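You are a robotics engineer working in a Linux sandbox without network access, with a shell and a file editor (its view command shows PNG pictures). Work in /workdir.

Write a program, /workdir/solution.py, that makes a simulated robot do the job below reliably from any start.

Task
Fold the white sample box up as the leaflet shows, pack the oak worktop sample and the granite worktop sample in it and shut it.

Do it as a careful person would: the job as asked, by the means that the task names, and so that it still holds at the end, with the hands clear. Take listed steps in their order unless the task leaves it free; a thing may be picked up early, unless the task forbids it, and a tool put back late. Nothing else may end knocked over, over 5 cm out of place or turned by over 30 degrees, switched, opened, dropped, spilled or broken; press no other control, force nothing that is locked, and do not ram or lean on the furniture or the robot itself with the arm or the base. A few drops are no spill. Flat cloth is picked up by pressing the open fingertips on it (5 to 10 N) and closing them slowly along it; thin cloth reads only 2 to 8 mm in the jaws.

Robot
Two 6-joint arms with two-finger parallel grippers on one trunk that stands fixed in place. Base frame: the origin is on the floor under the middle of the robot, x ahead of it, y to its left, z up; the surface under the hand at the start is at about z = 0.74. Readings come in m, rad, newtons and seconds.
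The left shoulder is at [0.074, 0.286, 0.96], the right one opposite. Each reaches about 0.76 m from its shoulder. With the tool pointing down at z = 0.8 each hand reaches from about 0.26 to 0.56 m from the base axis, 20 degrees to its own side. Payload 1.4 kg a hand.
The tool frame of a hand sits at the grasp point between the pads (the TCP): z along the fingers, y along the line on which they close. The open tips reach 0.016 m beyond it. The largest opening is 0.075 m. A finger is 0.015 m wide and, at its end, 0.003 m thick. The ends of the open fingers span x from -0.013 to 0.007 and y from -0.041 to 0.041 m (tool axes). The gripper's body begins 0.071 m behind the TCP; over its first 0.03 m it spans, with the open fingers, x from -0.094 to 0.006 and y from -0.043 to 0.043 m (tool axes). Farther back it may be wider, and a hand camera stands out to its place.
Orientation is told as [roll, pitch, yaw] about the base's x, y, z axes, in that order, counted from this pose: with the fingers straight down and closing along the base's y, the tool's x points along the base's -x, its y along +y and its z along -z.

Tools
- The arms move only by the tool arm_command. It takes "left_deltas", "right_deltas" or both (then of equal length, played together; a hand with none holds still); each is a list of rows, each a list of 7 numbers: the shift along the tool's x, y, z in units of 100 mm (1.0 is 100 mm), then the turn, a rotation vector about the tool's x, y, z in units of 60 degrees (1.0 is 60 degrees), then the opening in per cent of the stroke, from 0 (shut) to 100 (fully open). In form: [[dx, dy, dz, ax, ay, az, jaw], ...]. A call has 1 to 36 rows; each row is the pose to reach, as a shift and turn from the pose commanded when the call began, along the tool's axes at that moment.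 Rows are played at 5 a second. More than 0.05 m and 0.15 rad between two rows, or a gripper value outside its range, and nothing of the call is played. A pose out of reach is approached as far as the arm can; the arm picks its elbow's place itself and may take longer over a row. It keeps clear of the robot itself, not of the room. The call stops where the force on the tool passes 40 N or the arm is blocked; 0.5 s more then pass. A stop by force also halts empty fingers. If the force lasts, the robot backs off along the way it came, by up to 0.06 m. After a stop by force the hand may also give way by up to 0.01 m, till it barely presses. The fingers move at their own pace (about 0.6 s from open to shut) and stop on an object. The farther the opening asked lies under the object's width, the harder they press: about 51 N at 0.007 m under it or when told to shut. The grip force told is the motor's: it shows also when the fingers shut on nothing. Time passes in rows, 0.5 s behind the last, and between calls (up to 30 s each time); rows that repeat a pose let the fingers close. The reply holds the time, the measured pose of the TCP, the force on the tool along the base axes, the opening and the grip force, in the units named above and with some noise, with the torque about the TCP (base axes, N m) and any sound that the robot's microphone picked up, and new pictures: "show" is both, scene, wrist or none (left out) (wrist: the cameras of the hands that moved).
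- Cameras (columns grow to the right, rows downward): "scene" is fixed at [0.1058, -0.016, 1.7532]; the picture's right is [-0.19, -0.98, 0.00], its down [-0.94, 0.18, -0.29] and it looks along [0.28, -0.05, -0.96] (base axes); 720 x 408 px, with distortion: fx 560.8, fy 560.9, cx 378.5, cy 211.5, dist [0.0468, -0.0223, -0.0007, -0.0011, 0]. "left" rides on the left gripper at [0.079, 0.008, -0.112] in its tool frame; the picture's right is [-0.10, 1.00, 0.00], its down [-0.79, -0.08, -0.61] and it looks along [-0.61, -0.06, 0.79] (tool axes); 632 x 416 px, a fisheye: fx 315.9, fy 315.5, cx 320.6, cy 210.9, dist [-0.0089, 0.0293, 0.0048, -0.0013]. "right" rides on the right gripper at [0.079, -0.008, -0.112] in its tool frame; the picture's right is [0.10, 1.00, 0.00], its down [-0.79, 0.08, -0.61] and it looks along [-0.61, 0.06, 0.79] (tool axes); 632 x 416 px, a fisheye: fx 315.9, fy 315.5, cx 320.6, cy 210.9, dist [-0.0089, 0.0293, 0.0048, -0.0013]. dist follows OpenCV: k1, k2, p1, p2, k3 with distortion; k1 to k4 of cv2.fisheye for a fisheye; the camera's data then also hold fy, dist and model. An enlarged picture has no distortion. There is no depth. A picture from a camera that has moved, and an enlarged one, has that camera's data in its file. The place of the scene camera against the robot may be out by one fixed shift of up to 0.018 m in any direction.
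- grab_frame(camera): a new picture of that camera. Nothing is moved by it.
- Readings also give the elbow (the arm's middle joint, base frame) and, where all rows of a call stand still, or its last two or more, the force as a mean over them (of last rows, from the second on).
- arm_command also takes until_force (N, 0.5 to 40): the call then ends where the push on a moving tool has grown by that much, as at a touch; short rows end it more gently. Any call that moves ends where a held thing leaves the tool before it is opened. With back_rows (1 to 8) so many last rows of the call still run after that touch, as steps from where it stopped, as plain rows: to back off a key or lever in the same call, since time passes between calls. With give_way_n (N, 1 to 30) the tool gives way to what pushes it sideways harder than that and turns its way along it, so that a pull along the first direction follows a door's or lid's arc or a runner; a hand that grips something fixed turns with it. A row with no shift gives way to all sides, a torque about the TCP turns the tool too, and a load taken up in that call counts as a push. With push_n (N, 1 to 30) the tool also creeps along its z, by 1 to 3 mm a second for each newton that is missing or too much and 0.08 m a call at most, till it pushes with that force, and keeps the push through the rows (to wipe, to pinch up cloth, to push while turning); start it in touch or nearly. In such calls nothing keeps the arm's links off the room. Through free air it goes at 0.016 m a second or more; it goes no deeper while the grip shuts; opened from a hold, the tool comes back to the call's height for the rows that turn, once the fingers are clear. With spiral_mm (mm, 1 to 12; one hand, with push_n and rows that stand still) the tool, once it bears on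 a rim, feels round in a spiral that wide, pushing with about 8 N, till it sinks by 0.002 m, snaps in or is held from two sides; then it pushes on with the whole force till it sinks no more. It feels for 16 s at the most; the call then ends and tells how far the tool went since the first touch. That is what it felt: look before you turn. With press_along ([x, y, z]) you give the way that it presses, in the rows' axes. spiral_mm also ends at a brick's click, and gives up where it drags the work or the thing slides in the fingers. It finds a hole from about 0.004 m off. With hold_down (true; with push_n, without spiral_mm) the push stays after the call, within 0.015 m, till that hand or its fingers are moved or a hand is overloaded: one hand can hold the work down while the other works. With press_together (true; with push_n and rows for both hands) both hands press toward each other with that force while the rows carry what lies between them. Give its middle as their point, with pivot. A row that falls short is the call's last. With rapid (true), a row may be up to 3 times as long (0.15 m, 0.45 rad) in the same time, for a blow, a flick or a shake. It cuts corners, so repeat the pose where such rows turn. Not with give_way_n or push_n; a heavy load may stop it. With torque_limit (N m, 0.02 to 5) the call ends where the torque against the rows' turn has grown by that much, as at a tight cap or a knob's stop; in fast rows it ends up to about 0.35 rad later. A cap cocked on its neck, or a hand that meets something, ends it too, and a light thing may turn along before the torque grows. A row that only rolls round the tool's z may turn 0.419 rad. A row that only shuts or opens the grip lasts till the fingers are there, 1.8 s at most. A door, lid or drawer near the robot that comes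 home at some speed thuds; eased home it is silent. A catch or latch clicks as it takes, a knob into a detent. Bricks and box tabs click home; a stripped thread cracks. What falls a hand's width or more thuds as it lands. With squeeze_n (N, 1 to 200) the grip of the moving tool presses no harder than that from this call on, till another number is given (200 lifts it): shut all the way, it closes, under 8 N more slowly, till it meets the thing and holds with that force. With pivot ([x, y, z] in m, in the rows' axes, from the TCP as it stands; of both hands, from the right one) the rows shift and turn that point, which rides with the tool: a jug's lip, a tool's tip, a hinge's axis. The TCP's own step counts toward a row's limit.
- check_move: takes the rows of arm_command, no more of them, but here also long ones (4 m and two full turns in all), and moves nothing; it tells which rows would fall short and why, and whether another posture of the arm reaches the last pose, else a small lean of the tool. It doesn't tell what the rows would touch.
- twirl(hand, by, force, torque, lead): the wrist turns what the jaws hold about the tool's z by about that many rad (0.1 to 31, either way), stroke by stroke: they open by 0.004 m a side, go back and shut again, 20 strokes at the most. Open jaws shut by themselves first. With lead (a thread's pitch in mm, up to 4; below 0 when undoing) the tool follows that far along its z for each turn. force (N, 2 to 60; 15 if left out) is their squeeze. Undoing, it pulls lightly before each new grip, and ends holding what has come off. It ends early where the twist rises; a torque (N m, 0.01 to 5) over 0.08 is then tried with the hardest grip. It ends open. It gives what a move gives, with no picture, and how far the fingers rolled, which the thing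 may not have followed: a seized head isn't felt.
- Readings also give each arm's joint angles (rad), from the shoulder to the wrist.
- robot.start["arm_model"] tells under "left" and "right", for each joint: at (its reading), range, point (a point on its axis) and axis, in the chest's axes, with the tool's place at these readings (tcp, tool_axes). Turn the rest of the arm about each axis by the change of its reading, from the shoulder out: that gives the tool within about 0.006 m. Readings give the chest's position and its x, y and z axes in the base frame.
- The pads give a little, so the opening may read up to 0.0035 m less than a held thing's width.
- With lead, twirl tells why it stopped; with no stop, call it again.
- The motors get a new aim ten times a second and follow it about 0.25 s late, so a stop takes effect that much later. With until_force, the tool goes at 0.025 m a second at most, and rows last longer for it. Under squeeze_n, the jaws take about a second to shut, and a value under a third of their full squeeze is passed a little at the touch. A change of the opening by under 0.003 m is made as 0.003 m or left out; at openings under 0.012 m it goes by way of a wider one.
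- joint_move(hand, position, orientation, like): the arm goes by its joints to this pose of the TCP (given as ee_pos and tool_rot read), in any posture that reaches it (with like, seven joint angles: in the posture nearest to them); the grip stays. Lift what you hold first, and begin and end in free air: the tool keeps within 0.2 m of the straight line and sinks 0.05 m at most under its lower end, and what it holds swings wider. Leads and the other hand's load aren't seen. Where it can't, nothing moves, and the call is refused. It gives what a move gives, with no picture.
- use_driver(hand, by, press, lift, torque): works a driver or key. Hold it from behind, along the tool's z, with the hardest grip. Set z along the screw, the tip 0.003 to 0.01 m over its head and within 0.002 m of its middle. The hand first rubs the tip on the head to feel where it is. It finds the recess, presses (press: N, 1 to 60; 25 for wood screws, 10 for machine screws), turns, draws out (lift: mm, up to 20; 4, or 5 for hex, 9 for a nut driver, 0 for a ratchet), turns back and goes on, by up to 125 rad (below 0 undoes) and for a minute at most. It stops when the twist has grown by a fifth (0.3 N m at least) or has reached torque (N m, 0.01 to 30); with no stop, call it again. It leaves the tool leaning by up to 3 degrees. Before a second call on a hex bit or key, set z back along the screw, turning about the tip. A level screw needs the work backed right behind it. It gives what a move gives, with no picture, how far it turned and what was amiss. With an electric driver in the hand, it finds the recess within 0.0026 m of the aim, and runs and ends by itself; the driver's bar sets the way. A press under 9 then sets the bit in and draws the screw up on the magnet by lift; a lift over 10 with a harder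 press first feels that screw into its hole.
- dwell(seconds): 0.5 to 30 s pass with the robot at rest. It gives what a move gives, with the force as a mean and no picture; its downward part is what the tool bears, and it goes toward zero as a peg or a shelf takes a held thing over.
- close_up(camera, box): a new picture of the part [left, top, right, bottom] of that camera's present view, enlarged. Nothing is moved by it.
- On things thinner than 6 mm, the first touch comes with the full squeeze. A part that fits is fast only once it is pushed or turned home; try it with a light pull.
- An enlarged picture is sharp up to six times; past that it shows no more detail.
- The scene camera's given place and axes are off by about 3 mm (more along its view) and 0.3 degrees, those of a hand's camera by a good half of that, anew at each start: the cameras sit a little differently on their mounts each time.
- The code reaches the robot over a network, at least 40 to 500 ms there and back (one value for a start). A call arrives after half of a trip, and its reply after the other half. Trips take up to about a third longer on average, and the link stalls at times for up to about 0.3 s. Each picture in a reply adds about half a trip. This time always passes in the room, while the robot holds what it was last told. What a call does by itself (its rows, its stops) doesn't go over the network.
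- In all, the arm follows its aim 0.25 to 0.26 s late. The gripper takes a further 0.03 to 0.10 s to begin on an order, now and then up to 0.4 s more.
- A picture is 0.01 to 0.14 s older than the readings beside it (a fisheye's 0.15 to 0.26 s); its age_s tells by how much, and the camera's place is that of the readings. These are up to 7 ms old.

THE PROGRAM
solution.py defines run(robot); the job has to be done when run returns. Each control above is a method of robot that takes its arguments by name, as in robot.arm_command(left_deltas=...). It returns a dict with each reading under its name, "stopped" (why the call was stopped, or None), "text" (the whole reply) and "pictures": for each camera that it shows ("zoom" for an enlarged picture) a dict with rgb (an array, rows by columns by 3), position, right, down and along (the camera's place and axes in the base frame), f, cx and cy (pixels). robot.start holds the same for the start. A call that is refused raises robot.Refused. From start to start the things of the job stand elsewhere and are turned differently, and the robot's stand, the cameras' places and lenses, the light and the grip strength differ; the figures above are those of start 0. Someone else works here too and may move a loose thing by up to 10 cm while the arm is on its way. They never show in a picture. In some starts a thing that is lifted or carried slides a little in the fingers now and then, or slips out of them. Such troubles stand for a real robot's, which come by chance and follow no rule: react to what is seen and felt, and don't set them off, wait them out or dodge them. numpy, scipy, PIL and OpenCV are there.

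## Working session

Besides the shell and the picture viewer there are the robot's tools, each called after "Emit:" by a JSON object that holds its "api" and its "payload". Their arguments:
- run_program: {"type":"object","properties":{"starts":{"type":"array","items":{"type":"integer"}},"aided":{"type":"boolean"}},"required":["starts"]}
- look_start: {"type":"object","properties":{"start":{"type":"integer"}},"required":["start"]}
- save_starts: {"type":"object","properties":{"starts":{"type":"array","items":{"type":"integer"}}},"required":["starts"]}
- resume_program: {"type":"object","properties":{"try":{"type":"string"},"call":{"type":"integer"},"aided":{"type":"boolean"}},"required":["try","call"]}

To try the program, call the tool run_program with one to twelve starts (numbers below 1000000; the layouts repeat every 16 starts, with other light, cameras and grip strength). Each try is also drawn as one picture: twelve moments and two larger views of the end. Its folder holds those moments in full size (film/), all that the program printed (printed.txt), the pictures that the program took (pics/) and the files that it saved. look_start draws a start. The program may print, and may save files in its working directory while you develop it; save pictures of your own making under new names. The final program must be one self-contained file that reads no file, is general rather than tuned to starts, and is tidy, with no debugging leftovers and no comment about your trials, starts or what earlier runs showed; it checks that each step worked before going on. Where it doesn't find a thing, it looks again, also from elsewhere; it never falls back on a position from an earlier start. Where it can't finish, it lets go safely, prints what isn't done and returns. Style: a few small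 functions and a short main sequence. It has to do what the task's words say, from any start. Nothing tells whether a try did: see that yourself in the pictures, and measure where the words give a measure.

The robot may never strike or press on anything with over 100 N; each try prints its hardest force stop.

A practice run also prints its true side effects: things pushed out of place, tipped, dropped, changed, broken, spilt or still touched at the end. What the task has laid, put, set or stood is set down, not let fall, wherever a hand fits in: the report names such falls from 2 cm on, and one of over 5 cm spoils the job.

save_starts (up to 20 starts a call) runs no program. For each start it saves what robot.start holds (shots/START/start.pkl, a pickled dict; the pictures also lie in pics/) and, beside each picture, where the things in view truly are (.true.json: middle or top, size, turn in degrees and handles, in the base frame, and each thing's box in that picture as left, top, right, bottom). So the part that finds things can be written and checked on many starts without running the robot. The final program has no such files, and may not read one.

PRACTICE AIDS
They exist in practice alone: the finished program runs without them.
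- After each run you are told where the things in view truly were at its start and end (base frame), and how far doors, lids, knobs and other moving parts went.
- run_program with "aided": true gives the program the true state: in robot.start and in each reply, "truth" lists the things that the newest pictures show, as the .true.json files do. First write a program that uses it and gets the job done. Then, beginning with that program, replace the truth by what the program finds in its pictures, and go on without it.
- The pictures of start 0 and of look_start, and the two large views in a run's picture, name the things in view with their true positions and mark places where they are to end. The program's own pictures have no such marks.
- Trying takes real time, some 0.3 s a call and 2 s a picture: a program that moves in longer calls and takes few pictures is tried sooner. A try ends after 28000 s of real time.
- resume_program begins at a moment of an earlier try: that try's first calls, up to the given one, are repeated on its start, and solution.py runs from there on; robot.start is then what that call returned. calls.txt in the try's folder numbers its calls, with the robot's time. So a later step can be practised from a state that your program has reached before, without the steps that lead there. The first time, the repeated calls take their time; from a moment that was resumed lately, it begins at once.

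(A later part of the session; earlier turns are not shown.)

```bash
cd /workdir; cat src/c_see.py src/f_find.py dev/hooks.py dev/h1.py dev/mk.sh
```

```text
# -------------------------------------------------------------------- seeing

FINGER = np.array([[-14, -1, 18], [8, -1, 18], [-14, 6, 18], [8, 6, 18], [9, -1, -71], [9, 27, -71],
                   [9, 28, -52], [-80, -1, -71], [-80, 27, -71], [-45, -1, -35]]) * MM


class View:
    """A picture of a hand camera, with the camera's place and what the hands hide."""

    def __init__(self, picture, position, axes, pivot, hands=()):
        self.lens = picture['f'], picture['fy'], picture['cx'], picture['cy'], picture['dist']
        self.rgb, self.pivot, self.mounted = picture['rgb'], pivot, (position, axes)
        self.correct(np.zeros(6))
        light = np.log(cv2.GaussianBlur(self.rgb.astype('f4'), (0, 0), 0.9) + 12)
        self.brightness, self.chroma = light[..., 1], light[..., 2] - light[..., 0]
        whiteness = light[..., 2] - 0.55 * light[..., 0]
        self.slope = np.gradient(whiteness)[::-1]
        self.free = np.zeros(self.chroma.shape, np.uint8)
        self.free[3:-3, 3:-3] = 1
        for points in hands:
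            cv2.fillConvexPoly(self.free, cv2.convexHull(np.int32(self.project(points))), 0)

    def correct(self, error):
        """Put the camera off its reckoned place by a shift and a turn about the hand."""
        position, axes = self.mounted
        turn = rotation(error[3:])
        self.error, self.axes = error, turn @ axes
        self.eye = turn @ (position - self.pivot) + self.pivot + error[:3]

    def project(self, points):
        fx, fy, cx, cy, k = self.lens
        x, y, z = np.moveaxis((points - self.eye) @ self.axes, -1, 0)
        r = np.hypot(x, y) + 1e-12
        t = np.minimum(np.arctan2(r, z), 1.6)
        scale = t * np.polyval([*k[3::-1], 1], t * t) / r
        return np.stack([x * scale * fx + cx, y * scale * fy + cy], -1)

    def read(self, image, pixels):
        return map_coordinates(image, [pixels[..., 1], pixels[..., 0]], order=1)

    def sees(self, pixels):
        return self.read(self.free.astype('f4'), pixels) > 0.99

    def contrast(self, pixels, normals, reach):
        """Offsets along the normals, and how sharply the whiteness falls at each."""
        offsets = np.arange(-reach, reach + 0.1, 0.5)
        line = pixels[:, None] + normals[:, None] * offsets[:, None]
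        fall = -sum(self.read(self.slope[i], line) * normals[:, i, None] for i in (0, 1))
        return offsets, fall * self.sees(line)


Edges = namedtuple('Edges', 'panels points pixels normals')
CLEAR_EDGE = 0.05


def visible_edges(box, view):
    """Points where white card should end in the picture, at a cut edge or against the table."""
    R, p = box.frames()
    middle = box.carry(RIM_PANEL, RIM)
    outward, face = np.einsum('nij,nj->ni', R[RIM_PANEL], RIM_NORMAL), R[RIM_PANEL, :, 2]
    distance = np.linalg.norm(view.eye - middle, axis=1, keepdims=True)
    sight, pixel = (view.eye - middle) / distance, distance / view.lens[0]
    nearer = np.sign((face * sight).sum(1, keepdims=True))
    facing = (outward * sight).sum(1, keepdims=True)
    across = np.cross(np.cross(outward, face), sight)
    length = np.linalg.norm(across, axis=1, keepdims=True)
    across *= np.sign((across * (outward - (facing > 0) * nearer * face)).sum(1, keepdims=True)) / length
    probe = across * (CARD / 2 * MM + 2.5 * pixel)
    targets = np.vstack([middle, middle - probe, middle + probe, middle + across * MM])
    depth = box.depths(view.eye, targets).reshape(len(p), 4, -1)
    depth[RIM_PANEL, 0, np.arange(len(RIM))] = np.inf
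    front, inside, outside, beside = depth.min(0)
    shown = (front > 1 - 0.5 * MM / distance[:, 0]) & (length[:, 0] > 0.35)
    cut = RIM_CUT & (facing * CARD * MM > 0.9 * pixel)[:, 0]
    near = shown & np.isfinite(inside) & (cut | np.isinf(outside) & np.isinf(beside))
    far = shown & np.isfinite(outside) & cut
    half = np.where(RIM_CUT[:, None], nearer * UP, np.einsum('nji,nj->ni', R[RIM_PANEL], across)) * CARD / 2 * MM
    panels = np.r_[RIM_PANEL[near], RIM_PANEL[far]]
    points = np.vstack([(RIM + half)[near], (RIM - half)[far]])
    world = box.carry(panels, points)
    pixels = view.project(world)
    along = np.cross(outward, face)
    tangent = unit(view.project(world + np.vstack([along[near], along[far]]) * MM) - pixels)
    normals = tangent[:, ::-1] * [1, -1]
    darker = view.project(world + np.vstack([across[near], -across[far]]) * MM) - pixels
    normals *= np.sign((darker * normals).sum(1, keepdims=True))
    keep = view.sees(pixels + 3 * normals) & view.sees(pixels - 3 * normals)
    return Edges(panels[keep], points[keep], pixels[keep], normals[keep])


def support(box, view):
    """For each edge point that should be seen, from 0 to 1, whether the picture shows it."""
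    edges = visible_edges(box, view)
    return np.clip(view.contrast(edges.pixels, edges.normals, 1)[1].max(1) / CLEAR_EDGE, 0, 1)


def evidence(box, views):
    return sum((support(box, view) - 0.45).sum() for view in views)


def slide(box, view):
    """The small shift and turn on the table that lays most edges on those of the picture."""
    edges = visible_edges(box, view)
    offsets, fall = view.contrast(edges.pixels, edges.normals, 40)
    shown = maximum_filter1d(np.clip(fall / CLEAR_EDGE, 0, 1), 5, axis=1)
    steps = np.diag([2 * MM, 2 * MM, 0.7])
    moves = np.array([((view.project(box.shifted(step).carry(edges.panels, edges.points)) - edges.pixels)
                       * edges.normals).sum(1) for step in steps])
    trials = np.array(list(itertools.product(range(-8, 9), repeat=3)))
    index = np.clip(np.round(2 * (trials @ moves - offsets[0])), 0, len(offsets) - 1).astype(int)
    score = shown[np.arange(len(shown)), index].sum(1) - 0.03 * (trials ** 2).sum(1)
    return trials[score.argmax()] @ steps


def match_edges(box, view, reach):
    """The edges that the picture shows nearby, moved to where it shows them."""
    edges = visible_edges(box, view)
    offsets, fall = view.contrast(edges.pixels, edges.normals, reach + 1)
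    peak = (fall[:, 1:-1] > fall[:, :-2]) & (fall[:, 1:-1] >= fall[:, 2:])
    worth = peak * np.minimum(fall[:, 1:-1], 2 * CLEAR_EDGE) * (1 - 0.5 * (offsets[1:-1] / reach) ** 2)
    k, rows = worth.argmax(1) + 1, np.arange(len(fall))
    before, here, after = fall[rows, k - 1], fall[rows, k], fall[rows, k + 1]
    offset = offsets[k] + 0.25 * (before - after) / np.minimum(before - 2 * here + after, -1e-9)
    found = Edges(edges.panels, edges.points, edges.pixels + offset[:, None] * edges.normals, edges.normals)
    return Edges(*(column[worth.max(1) > 0.4 * CLEAR_EDGE] for column in found))


def refine(box, views, names=(), freedom=1.0, doubt=(3 * MM, 0.012), reaches=(5, 3, 2, 2)):
    """Fit the box's place, the named folds and each camera's error to the pictures.

    Returns the box and the information matrix of the fit, cameras last.
    """
    start, own = box, 3 + len(names)
    spread = np.r_[np.array([0.02, 0.02, 6]) * freedom + 1e-7, [10.0] * len(names),
                   np.tile(np.repeat(doubt, 3), len(views))]
    x = np.r_[np.zeros(own), np.concatenate([view.error for view in views])] / spread

    def apply(x):
        value = x * spread
        for view, error in zip(views, value[own:].reshape(-1, 6)):
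            view.correct(error)
        return start.shifted(value[:3]).folded({n: start.angles[n] + v for n, v in zip(names, value[3:])})

    def misses(x):
        trial = apply(x)
        return np.concatenate([((view.project(trial.carry(e.panels, e.points)) - e.pixels) * e.normals).sum(1)
                               for view, e in zip(views, matches)])

    for reach in reaches:
        matches = [match_edges(apply(x), view, reach) for view in views]
        miss = misses(x)
        J = np.stack([(misses(x + 1e-3 * step) - miss) / 1e-3 for step in np.eye(len(x))], 1)
        change, scale = np.zeros(len(x)), max(0.7, reach / 4)
        for _ in range(6):
            weight = 0.15 / (scale ** 2 + (miss + J @ change) ** 2)
            information = J.T @ (J * weight[:, None]) + np.eye(len(x))
            change = -np.linalg.solve(information, J.T @ (weight * miss) + x)
        x = x + change
    return apply(x), information / np.outer(spread, spread)


def unfold(box, views, ranges):
    """Try the folds through their ranges, one after another, for the best evidence."""
    for name in list(ranges) * min(len(ranges), 2):
        trials = [box.folded({name: angle}) for angle in np.arange(ranges[name][0], ranges[name][1] + 1, 2.0)]
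        box = max(trials, key=lambda trial: evidence(trial, views))
    return box


CELL = 4 * MM
PLAN = np.stack(np.meshgrid(np.arange(0.06, 0.86, CELL), np.arange(-0.72, 0.72, CELL), indexing='ij'), -1)
Ground = namedtuple('Ground', 'seen paler brighter grain')


def ground(view, height=0.0):
    """The picture laid on the table's plan, its colour and brightness taken against the wood's."""
    pixels = view.project(np.dstack([PLAN, np.full(PLAN.shape[:2], TABLE + height)]))
    seen = view.sees(pixels) & (np.linalg.norm(PLAN - view.eye[:2], axis=2) < 2 * (view.eye[2] - TABLE))
    detail = np.abs(view.brightness - cv2.medianBlur(view.brightness, 5))
    chroma, brightness, grain = (view.read(image, pixels) for image in (view.chroma, view.brightness, detail))
    usable = seen & (brightness > np.percentile(brightness[seen], 80) - 0.6)
    wood = usable & (chroma < np.percentile(chroma[usable], 20) + 0.12)
    return Ground(seen, chroma - np.median(chroma[wood]), brightness - np.median(brightness[wood]), grain)


def ramp(value, low, high):
    return np.clip((value - low) / (high - low), 0, 1)


def matches(feature, seen, silhouette, yaws):
    """Places (score, x, y, yaw) where a shape is filled with the feature and its surround is not."""
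    image, found = np.float32((feature - 0.5) * seen), []
    for yaw in yaws:
        shape = silhouette(yaw)
        ring = cv2.dilate(shape, np.ones((9, 9))) - shape
        score = cv2.filter2D(image, -1, shape / shape.sum() - ring / ring.sum(), borderType=cv2.BORDER_CONSTANT)
        found.append((score.max(), *PLAN[np.unravel_index(score.argmax(), score.shape)], yaw))
    return sorted(found, reverse=True)


def box_silhouette(box, eye, yaw):
    """The box turned to this yaw, as it covers the table round its middle when seen from the eye."""
    turned = Box(*box.place[:2], yaw, box.angles)
    R, p = turned.frames()
    shape = np.zeros((201, 201), np.float32)
    for k, panel in enumerate(PANELS.values()):
        points = np.array(panel.outline) * MM @ R[k, :, :2].T + p[k]
        flat = eye + (points - eye) * (eye[2] - TABLE) / np.maximum(eye[2] - points[:, 2:], 0.05)
        cv2.fillPoly(shape, [np.int32(np.round((flat - box.centre)[:, 1::-1] / CELL + 100))], 1)
    return shape


def locate(box, view, yaws):
    """Look for the box all over a picture; returns a few likely places, the best first."""
    table = ground(view)
    card = ramp(table.paler, 0.08, 0.22) * ramp(table.brighter, -0.6, -0.3)
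    likely = []
    for _, *place in matches(card, table.seen, lambda yaw: box_silhouette(box, view.eye, yaw), yaws):
        if len(likely) < 4 and all(cos(place[2] - other.place[2]) < cos(8) for other in likely):
            likely.append(Box(*place, box.angles))
    return likely


SAMPLE = np.array([100, 52, 20]) * MM


def sample_silhouette(yaw):
    x, y, _ = np.moveaxis(np.dstack([*np.mgrid[-20:21, -20:21], np.zeros((41, 41))]) * CELL @ about(UP, yaw), -1, 0)
    return np.float32(ramp(SAMPLE[0] / 2 - abs(x), -CELL, CELL / 2) * ramp(SAMPLE[1] / 2 - abs(y), -CELL, CELL / 2))


def spot_sample(name, view, allowed):
    """The score and the place (x, y, yaw) of what looks most like the sample."""
    table = ground(view, 0.6 * SAMPLE[2])
    if name == 'oak':
        feature = ramp(-table.paler, 0.05, 0.2) * ramp(table.brighter, -1.5, -1.1)
    else:
        paler, brighter, grain = (cv2.blur(image, (3, 3)) for image in table[1:])
        feature = ramp(paler, 0.05, 0.2) * ramp(-brighter, 0.0, 0.25) * ramp(grain, 0.012, 0.03)
    score, *place = matches(feature, table.seen & allowed, sample_silhouette, range(0, 180, 3))[0]
    return score, np.array(place)


def table_limits(views, box):
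    """The x of the table's near edge, and the x and the span in y of the leaflet's foot."""
    flat = np.dstack([PLAN - box.centre[:2], np.zeros(PLAN.shape[:2])]) @ box.axes
    covered = cv2.dilate(np.uint8(panel_at(flat) >= 0), np.ones((5, 5))) > 0
    tables = [ground(view) for view in views]
    seen = sum(t.seen & ~covered for t in tables)
    bare = sum(t.seen & ~covered & (t.paler < 0.13) & (t.brighter > -0.5) for t in tables)
    x, y = PLAN[:, 0, 0], PLAN[0, :, 1]
    middle = abs(y) < 0.45
    off = (seen[:, middle].sum(1) > 30) & (2 * bare[:, middle].sum(1) < seen[:, middle].sum(1))
    edge = x[off & (x < box.centre[0])].max(initial=0.1)
    pale = np.uint8((2 * bare < seen) & (x[:, None] > box.centre[0]))
    _, labels, stats, _ = cv2.connectedComponentsWithStats(cv2.morphologyEx(pale, cv2.MORPH_OPEN, np.ones((7, 7))))
    widths = [(stats[k, cv2.CC_STAT_WIDTH], k) for k in np.unique(labels[:, abs(y - box.centre[1]) < 0.15])[1:]]
    if not widths:
        return edge, (x[-1], 0, 0)
    leaflet = labels == max(widths)[1]
    foot = x[leaflet.any(1)].min()
    span = y[leaflet[x < foot + 0.06].any(0)]
    return edge, (foot, min(span.min(), span.max() - 0.42), max(span.max(), span.min() + 0.42))


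# ------------------------------------------------------------ finding things

def agreement(box, view):
    """The share of the box's edges that a picture bears out; 0 if it shows too few."""
    shown = support(box, view)
    return shown.mean() if len(shown) > 40 else 0


def register(box, view, yaws):
    """Find the flat blank in a picture whose camera may be some degrees off; returns a sighting or None."""
    best = None
    for guess in [box] + locate(box, view, yaws):
        view.correct(np.zeros(6))
        _, information = refine(guess, [view], freedom=0, doubt=(0.02, 0.08), reaches=(24, 16, 12, 8, 5, 3, 2, 2))
        score = evidence(guess, [view])
        if agreement(guess, view) > 0.7 and score > 35 and (best is None or score > best[0]):
            best = score, guess, view.error, information[3:, 3:]
    if best is None:
        return None
    view.correct(best[2])
    noise = np.linalg.inv(best[3]) + np.diag(np.repeat([1e-3, 3e-3], 3) ** 2)
    return Sighting(view, best[1], np.linalg.cholesky(np.linalg.inv(noise)).T)


Sighting = namedtuple('Sighting', 'view box weight')


def calibrate(rig, sightings):
    """Solve for both arms' errors and the blank's place from all sightings of the flat blank."""
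    spread = np.tile([0.035] * 6 + [0.002] * 6 + [0.003] * 3, 2)

    def misses(x):
        box, result = Box(*x[30:]), [x[:30] / spread]
        for arm, calibration in zip(rig.arms, x[:30].reshape(2, 15)):
            for view, seen, weight in sightings[arm]:
                eye, axes, _ = true_camera(arm.side, calibration, view.joints, view.mount)
                back = about(UP, seen.place[2] - box.place[2])
                turn = rotation_vector(back @ axes @ view.axes.T)
                shift = back @ (eye - box.centre) + seen.centre - view.eye
                result.append(weight @ np.r_[shift + np.cross(turn, view.pivot - view.eye), turn])
        return np.concatenate(result)

    start = np.r_[rig.arms[0].calibration, rig.arms[1].calibration, rig.box.place]
    x = least_squares(misses, start, x_scale=np.r_[spread, 0.01, 0.01, 1], loss='soft_l1', f_scale=3).x
    rig.box = Box(*x[30:])
    for arm, calibration in zip(rig.arms, x[:30].reshape(2, 15)):
        arm.calibration, arm.aim = calibration, None


LOOKOUTS = ((0.46, 0.0), (0.46, -0.18), (0.46, 0.18), (0.38, 0.0), (0.56, 0.0))
# Poses over the blank for calibration: roll, lean outwards and sideways, setback and height.
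STUDIES = ((0, 0.1, 0, 0.05, 0.17), (-75, 0.3, 0.3, 0.04, 0.13), (-40, 0.7, -0.3, 0.02, 0.1),
           (0, 0.3, 0.5, 0.1, 0.09), (40, 0.7, 0.3, 0.02, 0.14), (75, 0.2, -0.4, 0.05, 0.1),
           (0, 0, -0.3, 0.12, 0.09))


def study_poses(arm):
    middle = arm.rig.box.at(0, 60, 0)
    out = unit((middle - shoulder(arm.side)) * [1, 1, 0])
    across = np.cross(UP, out) * arm.side
    for roll, lean, tilt, back, height in STUDIES:
        R = frame(out * lean + across * tilt - UP, -out * cos(roll) - across * sin(roll))
        for more in sorted(np.arange(-0.1, 0.2, 0.01), key=abs):
            p = np.maximum(middle + UP * height - out * (back + more), [0.28, -1, 0])
            if joint_room(arm.posture(p, R)) > 0.12 and clearance(arm.rig, p, R, []) > 0.02:
                yield Goal(p, R, OPEN)
                break


def first_sighting(rig, arm):
    for x, y in LOOKOUTS:
        view = face(arm, np.array([x, y, TABLE]), 0.45)
        sighting = register(rig.box or Box(x, y, 0), view, range(-90, 270, 5))
        if sighting:
            return sighting
    raise Unfinished('the flat box was not found')


def survey(rig):
    """Find the flat blank, calibrate both arms on it and find the table's edge and the leaflet."""
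    sightings = {arm: [] for arm in rig.arms}
    for arm in sorted(rig.arms, key=lambda arm: -arm.side * arm.pose()[0][1]):
        park(arm)
    for arm in rig.arms:
        sightings[arm].append(first_sighting(rig, arm))
        rig.box = rig.box or sightings[arm][0].box
        calibrate(rig, sightings)
        rig.leaflet = rig.box.surface()[:, 0].max(), -0.5, 0.5
        for goal in study_poses(arm):
            travel(arm, goal)
            sighting = register(rig.box, arm.look(), rig.box.place[2] + np.arange(-8, 9, 4))
            if sighting:
                sightings[arm].append(sighting)
                calibrate(rig, sightings)
        if len(sightings[arm]) < 4:
            raise Unfinished(f'the {arm.name} arm could not be calibrated on the flat box')
        park(arm)
    views = []
    for arm in rig.arms:
        views.append(face(arm, np.array([0.43, 0.06 * arm.side, TABLE]), 0.4, (-90, -75)))
        park(arm)
    rig.table_edge, rig.leaflet = table_limits(views, rig.box)




# ---- development hooks
import pickle, time, traceback
np.set_printoptions(precision=1, suppress=True, linewidth=200)
LOG=[];VIEWS=[];N=[0];TRUTH=[{}];RIG=[None]
TN={'left side':'near side','right side':'far side','left front ear':'near front ear','right front ear':'far front ear','left back ear':'near back ear','right back ear':'far back ear','front wall':'front','wall top':'top','inner wall':'inner','back wall':'back','lid':'lid','lid flap':'flap','left lid wing':'near wing','right lid wing':'far wing'}
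def tr(r):
    T=r['truth'] if isinstance(r['truth'],list) else r['truth']['things']
    return {t['name'].replace('white sample box','box').replace('box ',''):t for t in T}
def ab(k): return ''.join(w[0] for w in k.split()) if ' ' in k else k
def state(rig):
    return pickle.dumps(([{k:v for k,v in vars(a).items() if k!='rig'} for a in rig.arms],{k:v for k,v in vars(rig).items() if k not in('robot','arms','last','box')},None if rig.box is None else (rig.box.place,rig.box.angles),{k:v for k,v in rig.last.items() if k not in('pictures','arm_model')}))
def plain(x):
    if isinstance(x,tuple) and hasattr(x,'_fields'): return ('NT',type(x).__name__,tuple(x))
    return x
def state(rig):
    return pickle.dumps(([{k:plain(v) for k,v in vars(a).items() if k!='rig'} for a in rig.arms],{k:v for k,v in vars(rig).items() if k not in('robot','arms','last','box')},None if rig.box is None else (rig.box.place,rig.box.angles),{k:v for k,v in rig.last.items() if k not in('pictures','arm_model')}))
def restore(robot,run,n):
    log=pickle.load(open(f'/workdir/runs/{run}/log.pkl','rb'));arms,d,box,last=pickle.loads(log[n])
    st=robot.start;robot.start=last;rig=Rig(robot);robot.start=st;vars(rig).update(d);rig.box=box and Box(*box[0],box[1])
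    for a,v in zip(rig.arms,arms): vars(a).update({k:globals()[x[1]](*x[2]) if isinstance(x,tuple) and len(x)==3 and isinstance(x[0],str) else x for k,x in v.items()})
    LOG[:]=log[:n];N[0]=n;return rig
_call=Rig.call
def call(self,tool,**kw):
    LOG.append(state(self));RIG[0]=self
    try: r=_call(self,tool,**kw)
    except Setback: LOG.pop();raise
    N[0]+=1
    if r.get('stopped'): print(f'[{N[0]}] STOP',r['stopped'][:90])
    if 'out of reach' in r['text']: print(f'[{N[0]}]',[l[:120] for l in r['text'].split('\n') if 'out of reach' in l])
    if re.search('heard',r['text']): print(f'[{N[0]}]',re.findall('heard.{0,30}',r['text']))
    if tool=='joint_move': print(f'[{N[0]}] swing')
    if tool=='grab_frame' and 'truth' in r: TRUTH[0]={**TRUTH[0],**tr(r)};TRUTH[1:]=[tr(r)]
    return r
Rig.call=call
_look=Arm.look
def look(self):
    v=_look(self);b=self.rig.box;v.n=N[0]
    VIEWS.append(dict(n=N[0],hand=self.name,lens=v.lens,jpg=cv2.imencode('.png',v.rgb)[1],mounted=v.mounted,pivot=v.pivot,free=np.packbits(v.free),joints=v.joints,mount=v.mount,box=b and (b.place,dict(b.angles)),truth=TRUTH[-1],tag=[f.name for f in traceback.extract_stack()[-5:-1]]));return v
Arm.look=look
def err(rig):
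    b=TRUTH[0].get('box')
    if not b or not rig.box: return ''
    return f"err {(rig.box.place[:2]-b['centre'][:2])*1e3} {(rig.box.place[2]-b['yaw']+90)%180-90:.1f}"
def where(arm,tag='',tip=None):
    tip=(arm.aim.tip if arm.aim else TCP) if tip is None else tip;p,R=arm.pose(tip);B=arm.rig.box
    print(f"[{N[0]}] {tag} {arm.name[0]} tip {B.axes.T@(p-B.centre)*1e3}"+(f" aim {B.axes.T@(arm.aim.point-B.centre)*1e3}" if arm.aim else '')+f" F {B.axes.T@arm.rig.last[arm.name+'_force']} o {arm.opening():.1f}")
def peek(rig,tag=''):
    old={k:t.get('now') for k,t in TRUTH[0].items()};rig.call('grab_frame',camera='scene')
    print(f'[{N[0]}] peek {tag}',err(rig),' '.join(f"{ab(TN[k])}={t['now']}" for k,t in TRUTH[-1].items() if k in TN and abs(t['now']-(old.get(k) or 0))>1))
def run(robot):
    rig=restore(robot,*FROM) if FROM else Rig(robot)
    try: main(rig)
    except Exception: print(traceback.format_exc(limit=-3)[-700:])
    LOG.append(state(rig));pickle.dump(LOG,open('log.pkl','wb'));pickle.dump(VIEWS,open('views.pkl','wb'))
FROM=None
_cal=calibrate
def calibrate(rig,s):
    _cal(rig,s);k=[x for a in rig.arms for x in s[a]][-1];v=k.view
    print(f'[{N[0]}]',f'{agreement(k.box,v):.2f}',len(support(k.box,v)),(v.error[:3]+rig.box.centre-k.box.centre)*1e3,np.degrees(v.error[3:]),err(rig))
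def main(rig):
    survey(rig);print(rig.table_edge,rig.leaflet)
    for a in rig.arms:
        print(np.degrees(a.calibration[:6]),a.calibration[6:12]*1e3,np.degrees(a.calibration[12:]))
        for x,y in((0.45,0.33),(0.45,0.48)):
            v=face(a,np.array([x,y*a.side,TABLE]),0.4,(-90,-60,0))
            n='oak' if a.side>0 else 'granite';s,p=spot_sample(n,v,PLAN[...,0]>rig.table_edge);t=TRUTH[0].get(n+' worktop sample')
            print(n,round(s,2),t and ((p[:2]-t['centre'][:2])*1e3,(p[2]-t['yaw']+90)%180-90))
cat /workdir/src/[a-y]_*.py /workdir/dev/hooks.py /workdir/dev/$1 > /workdir/solution.py
```

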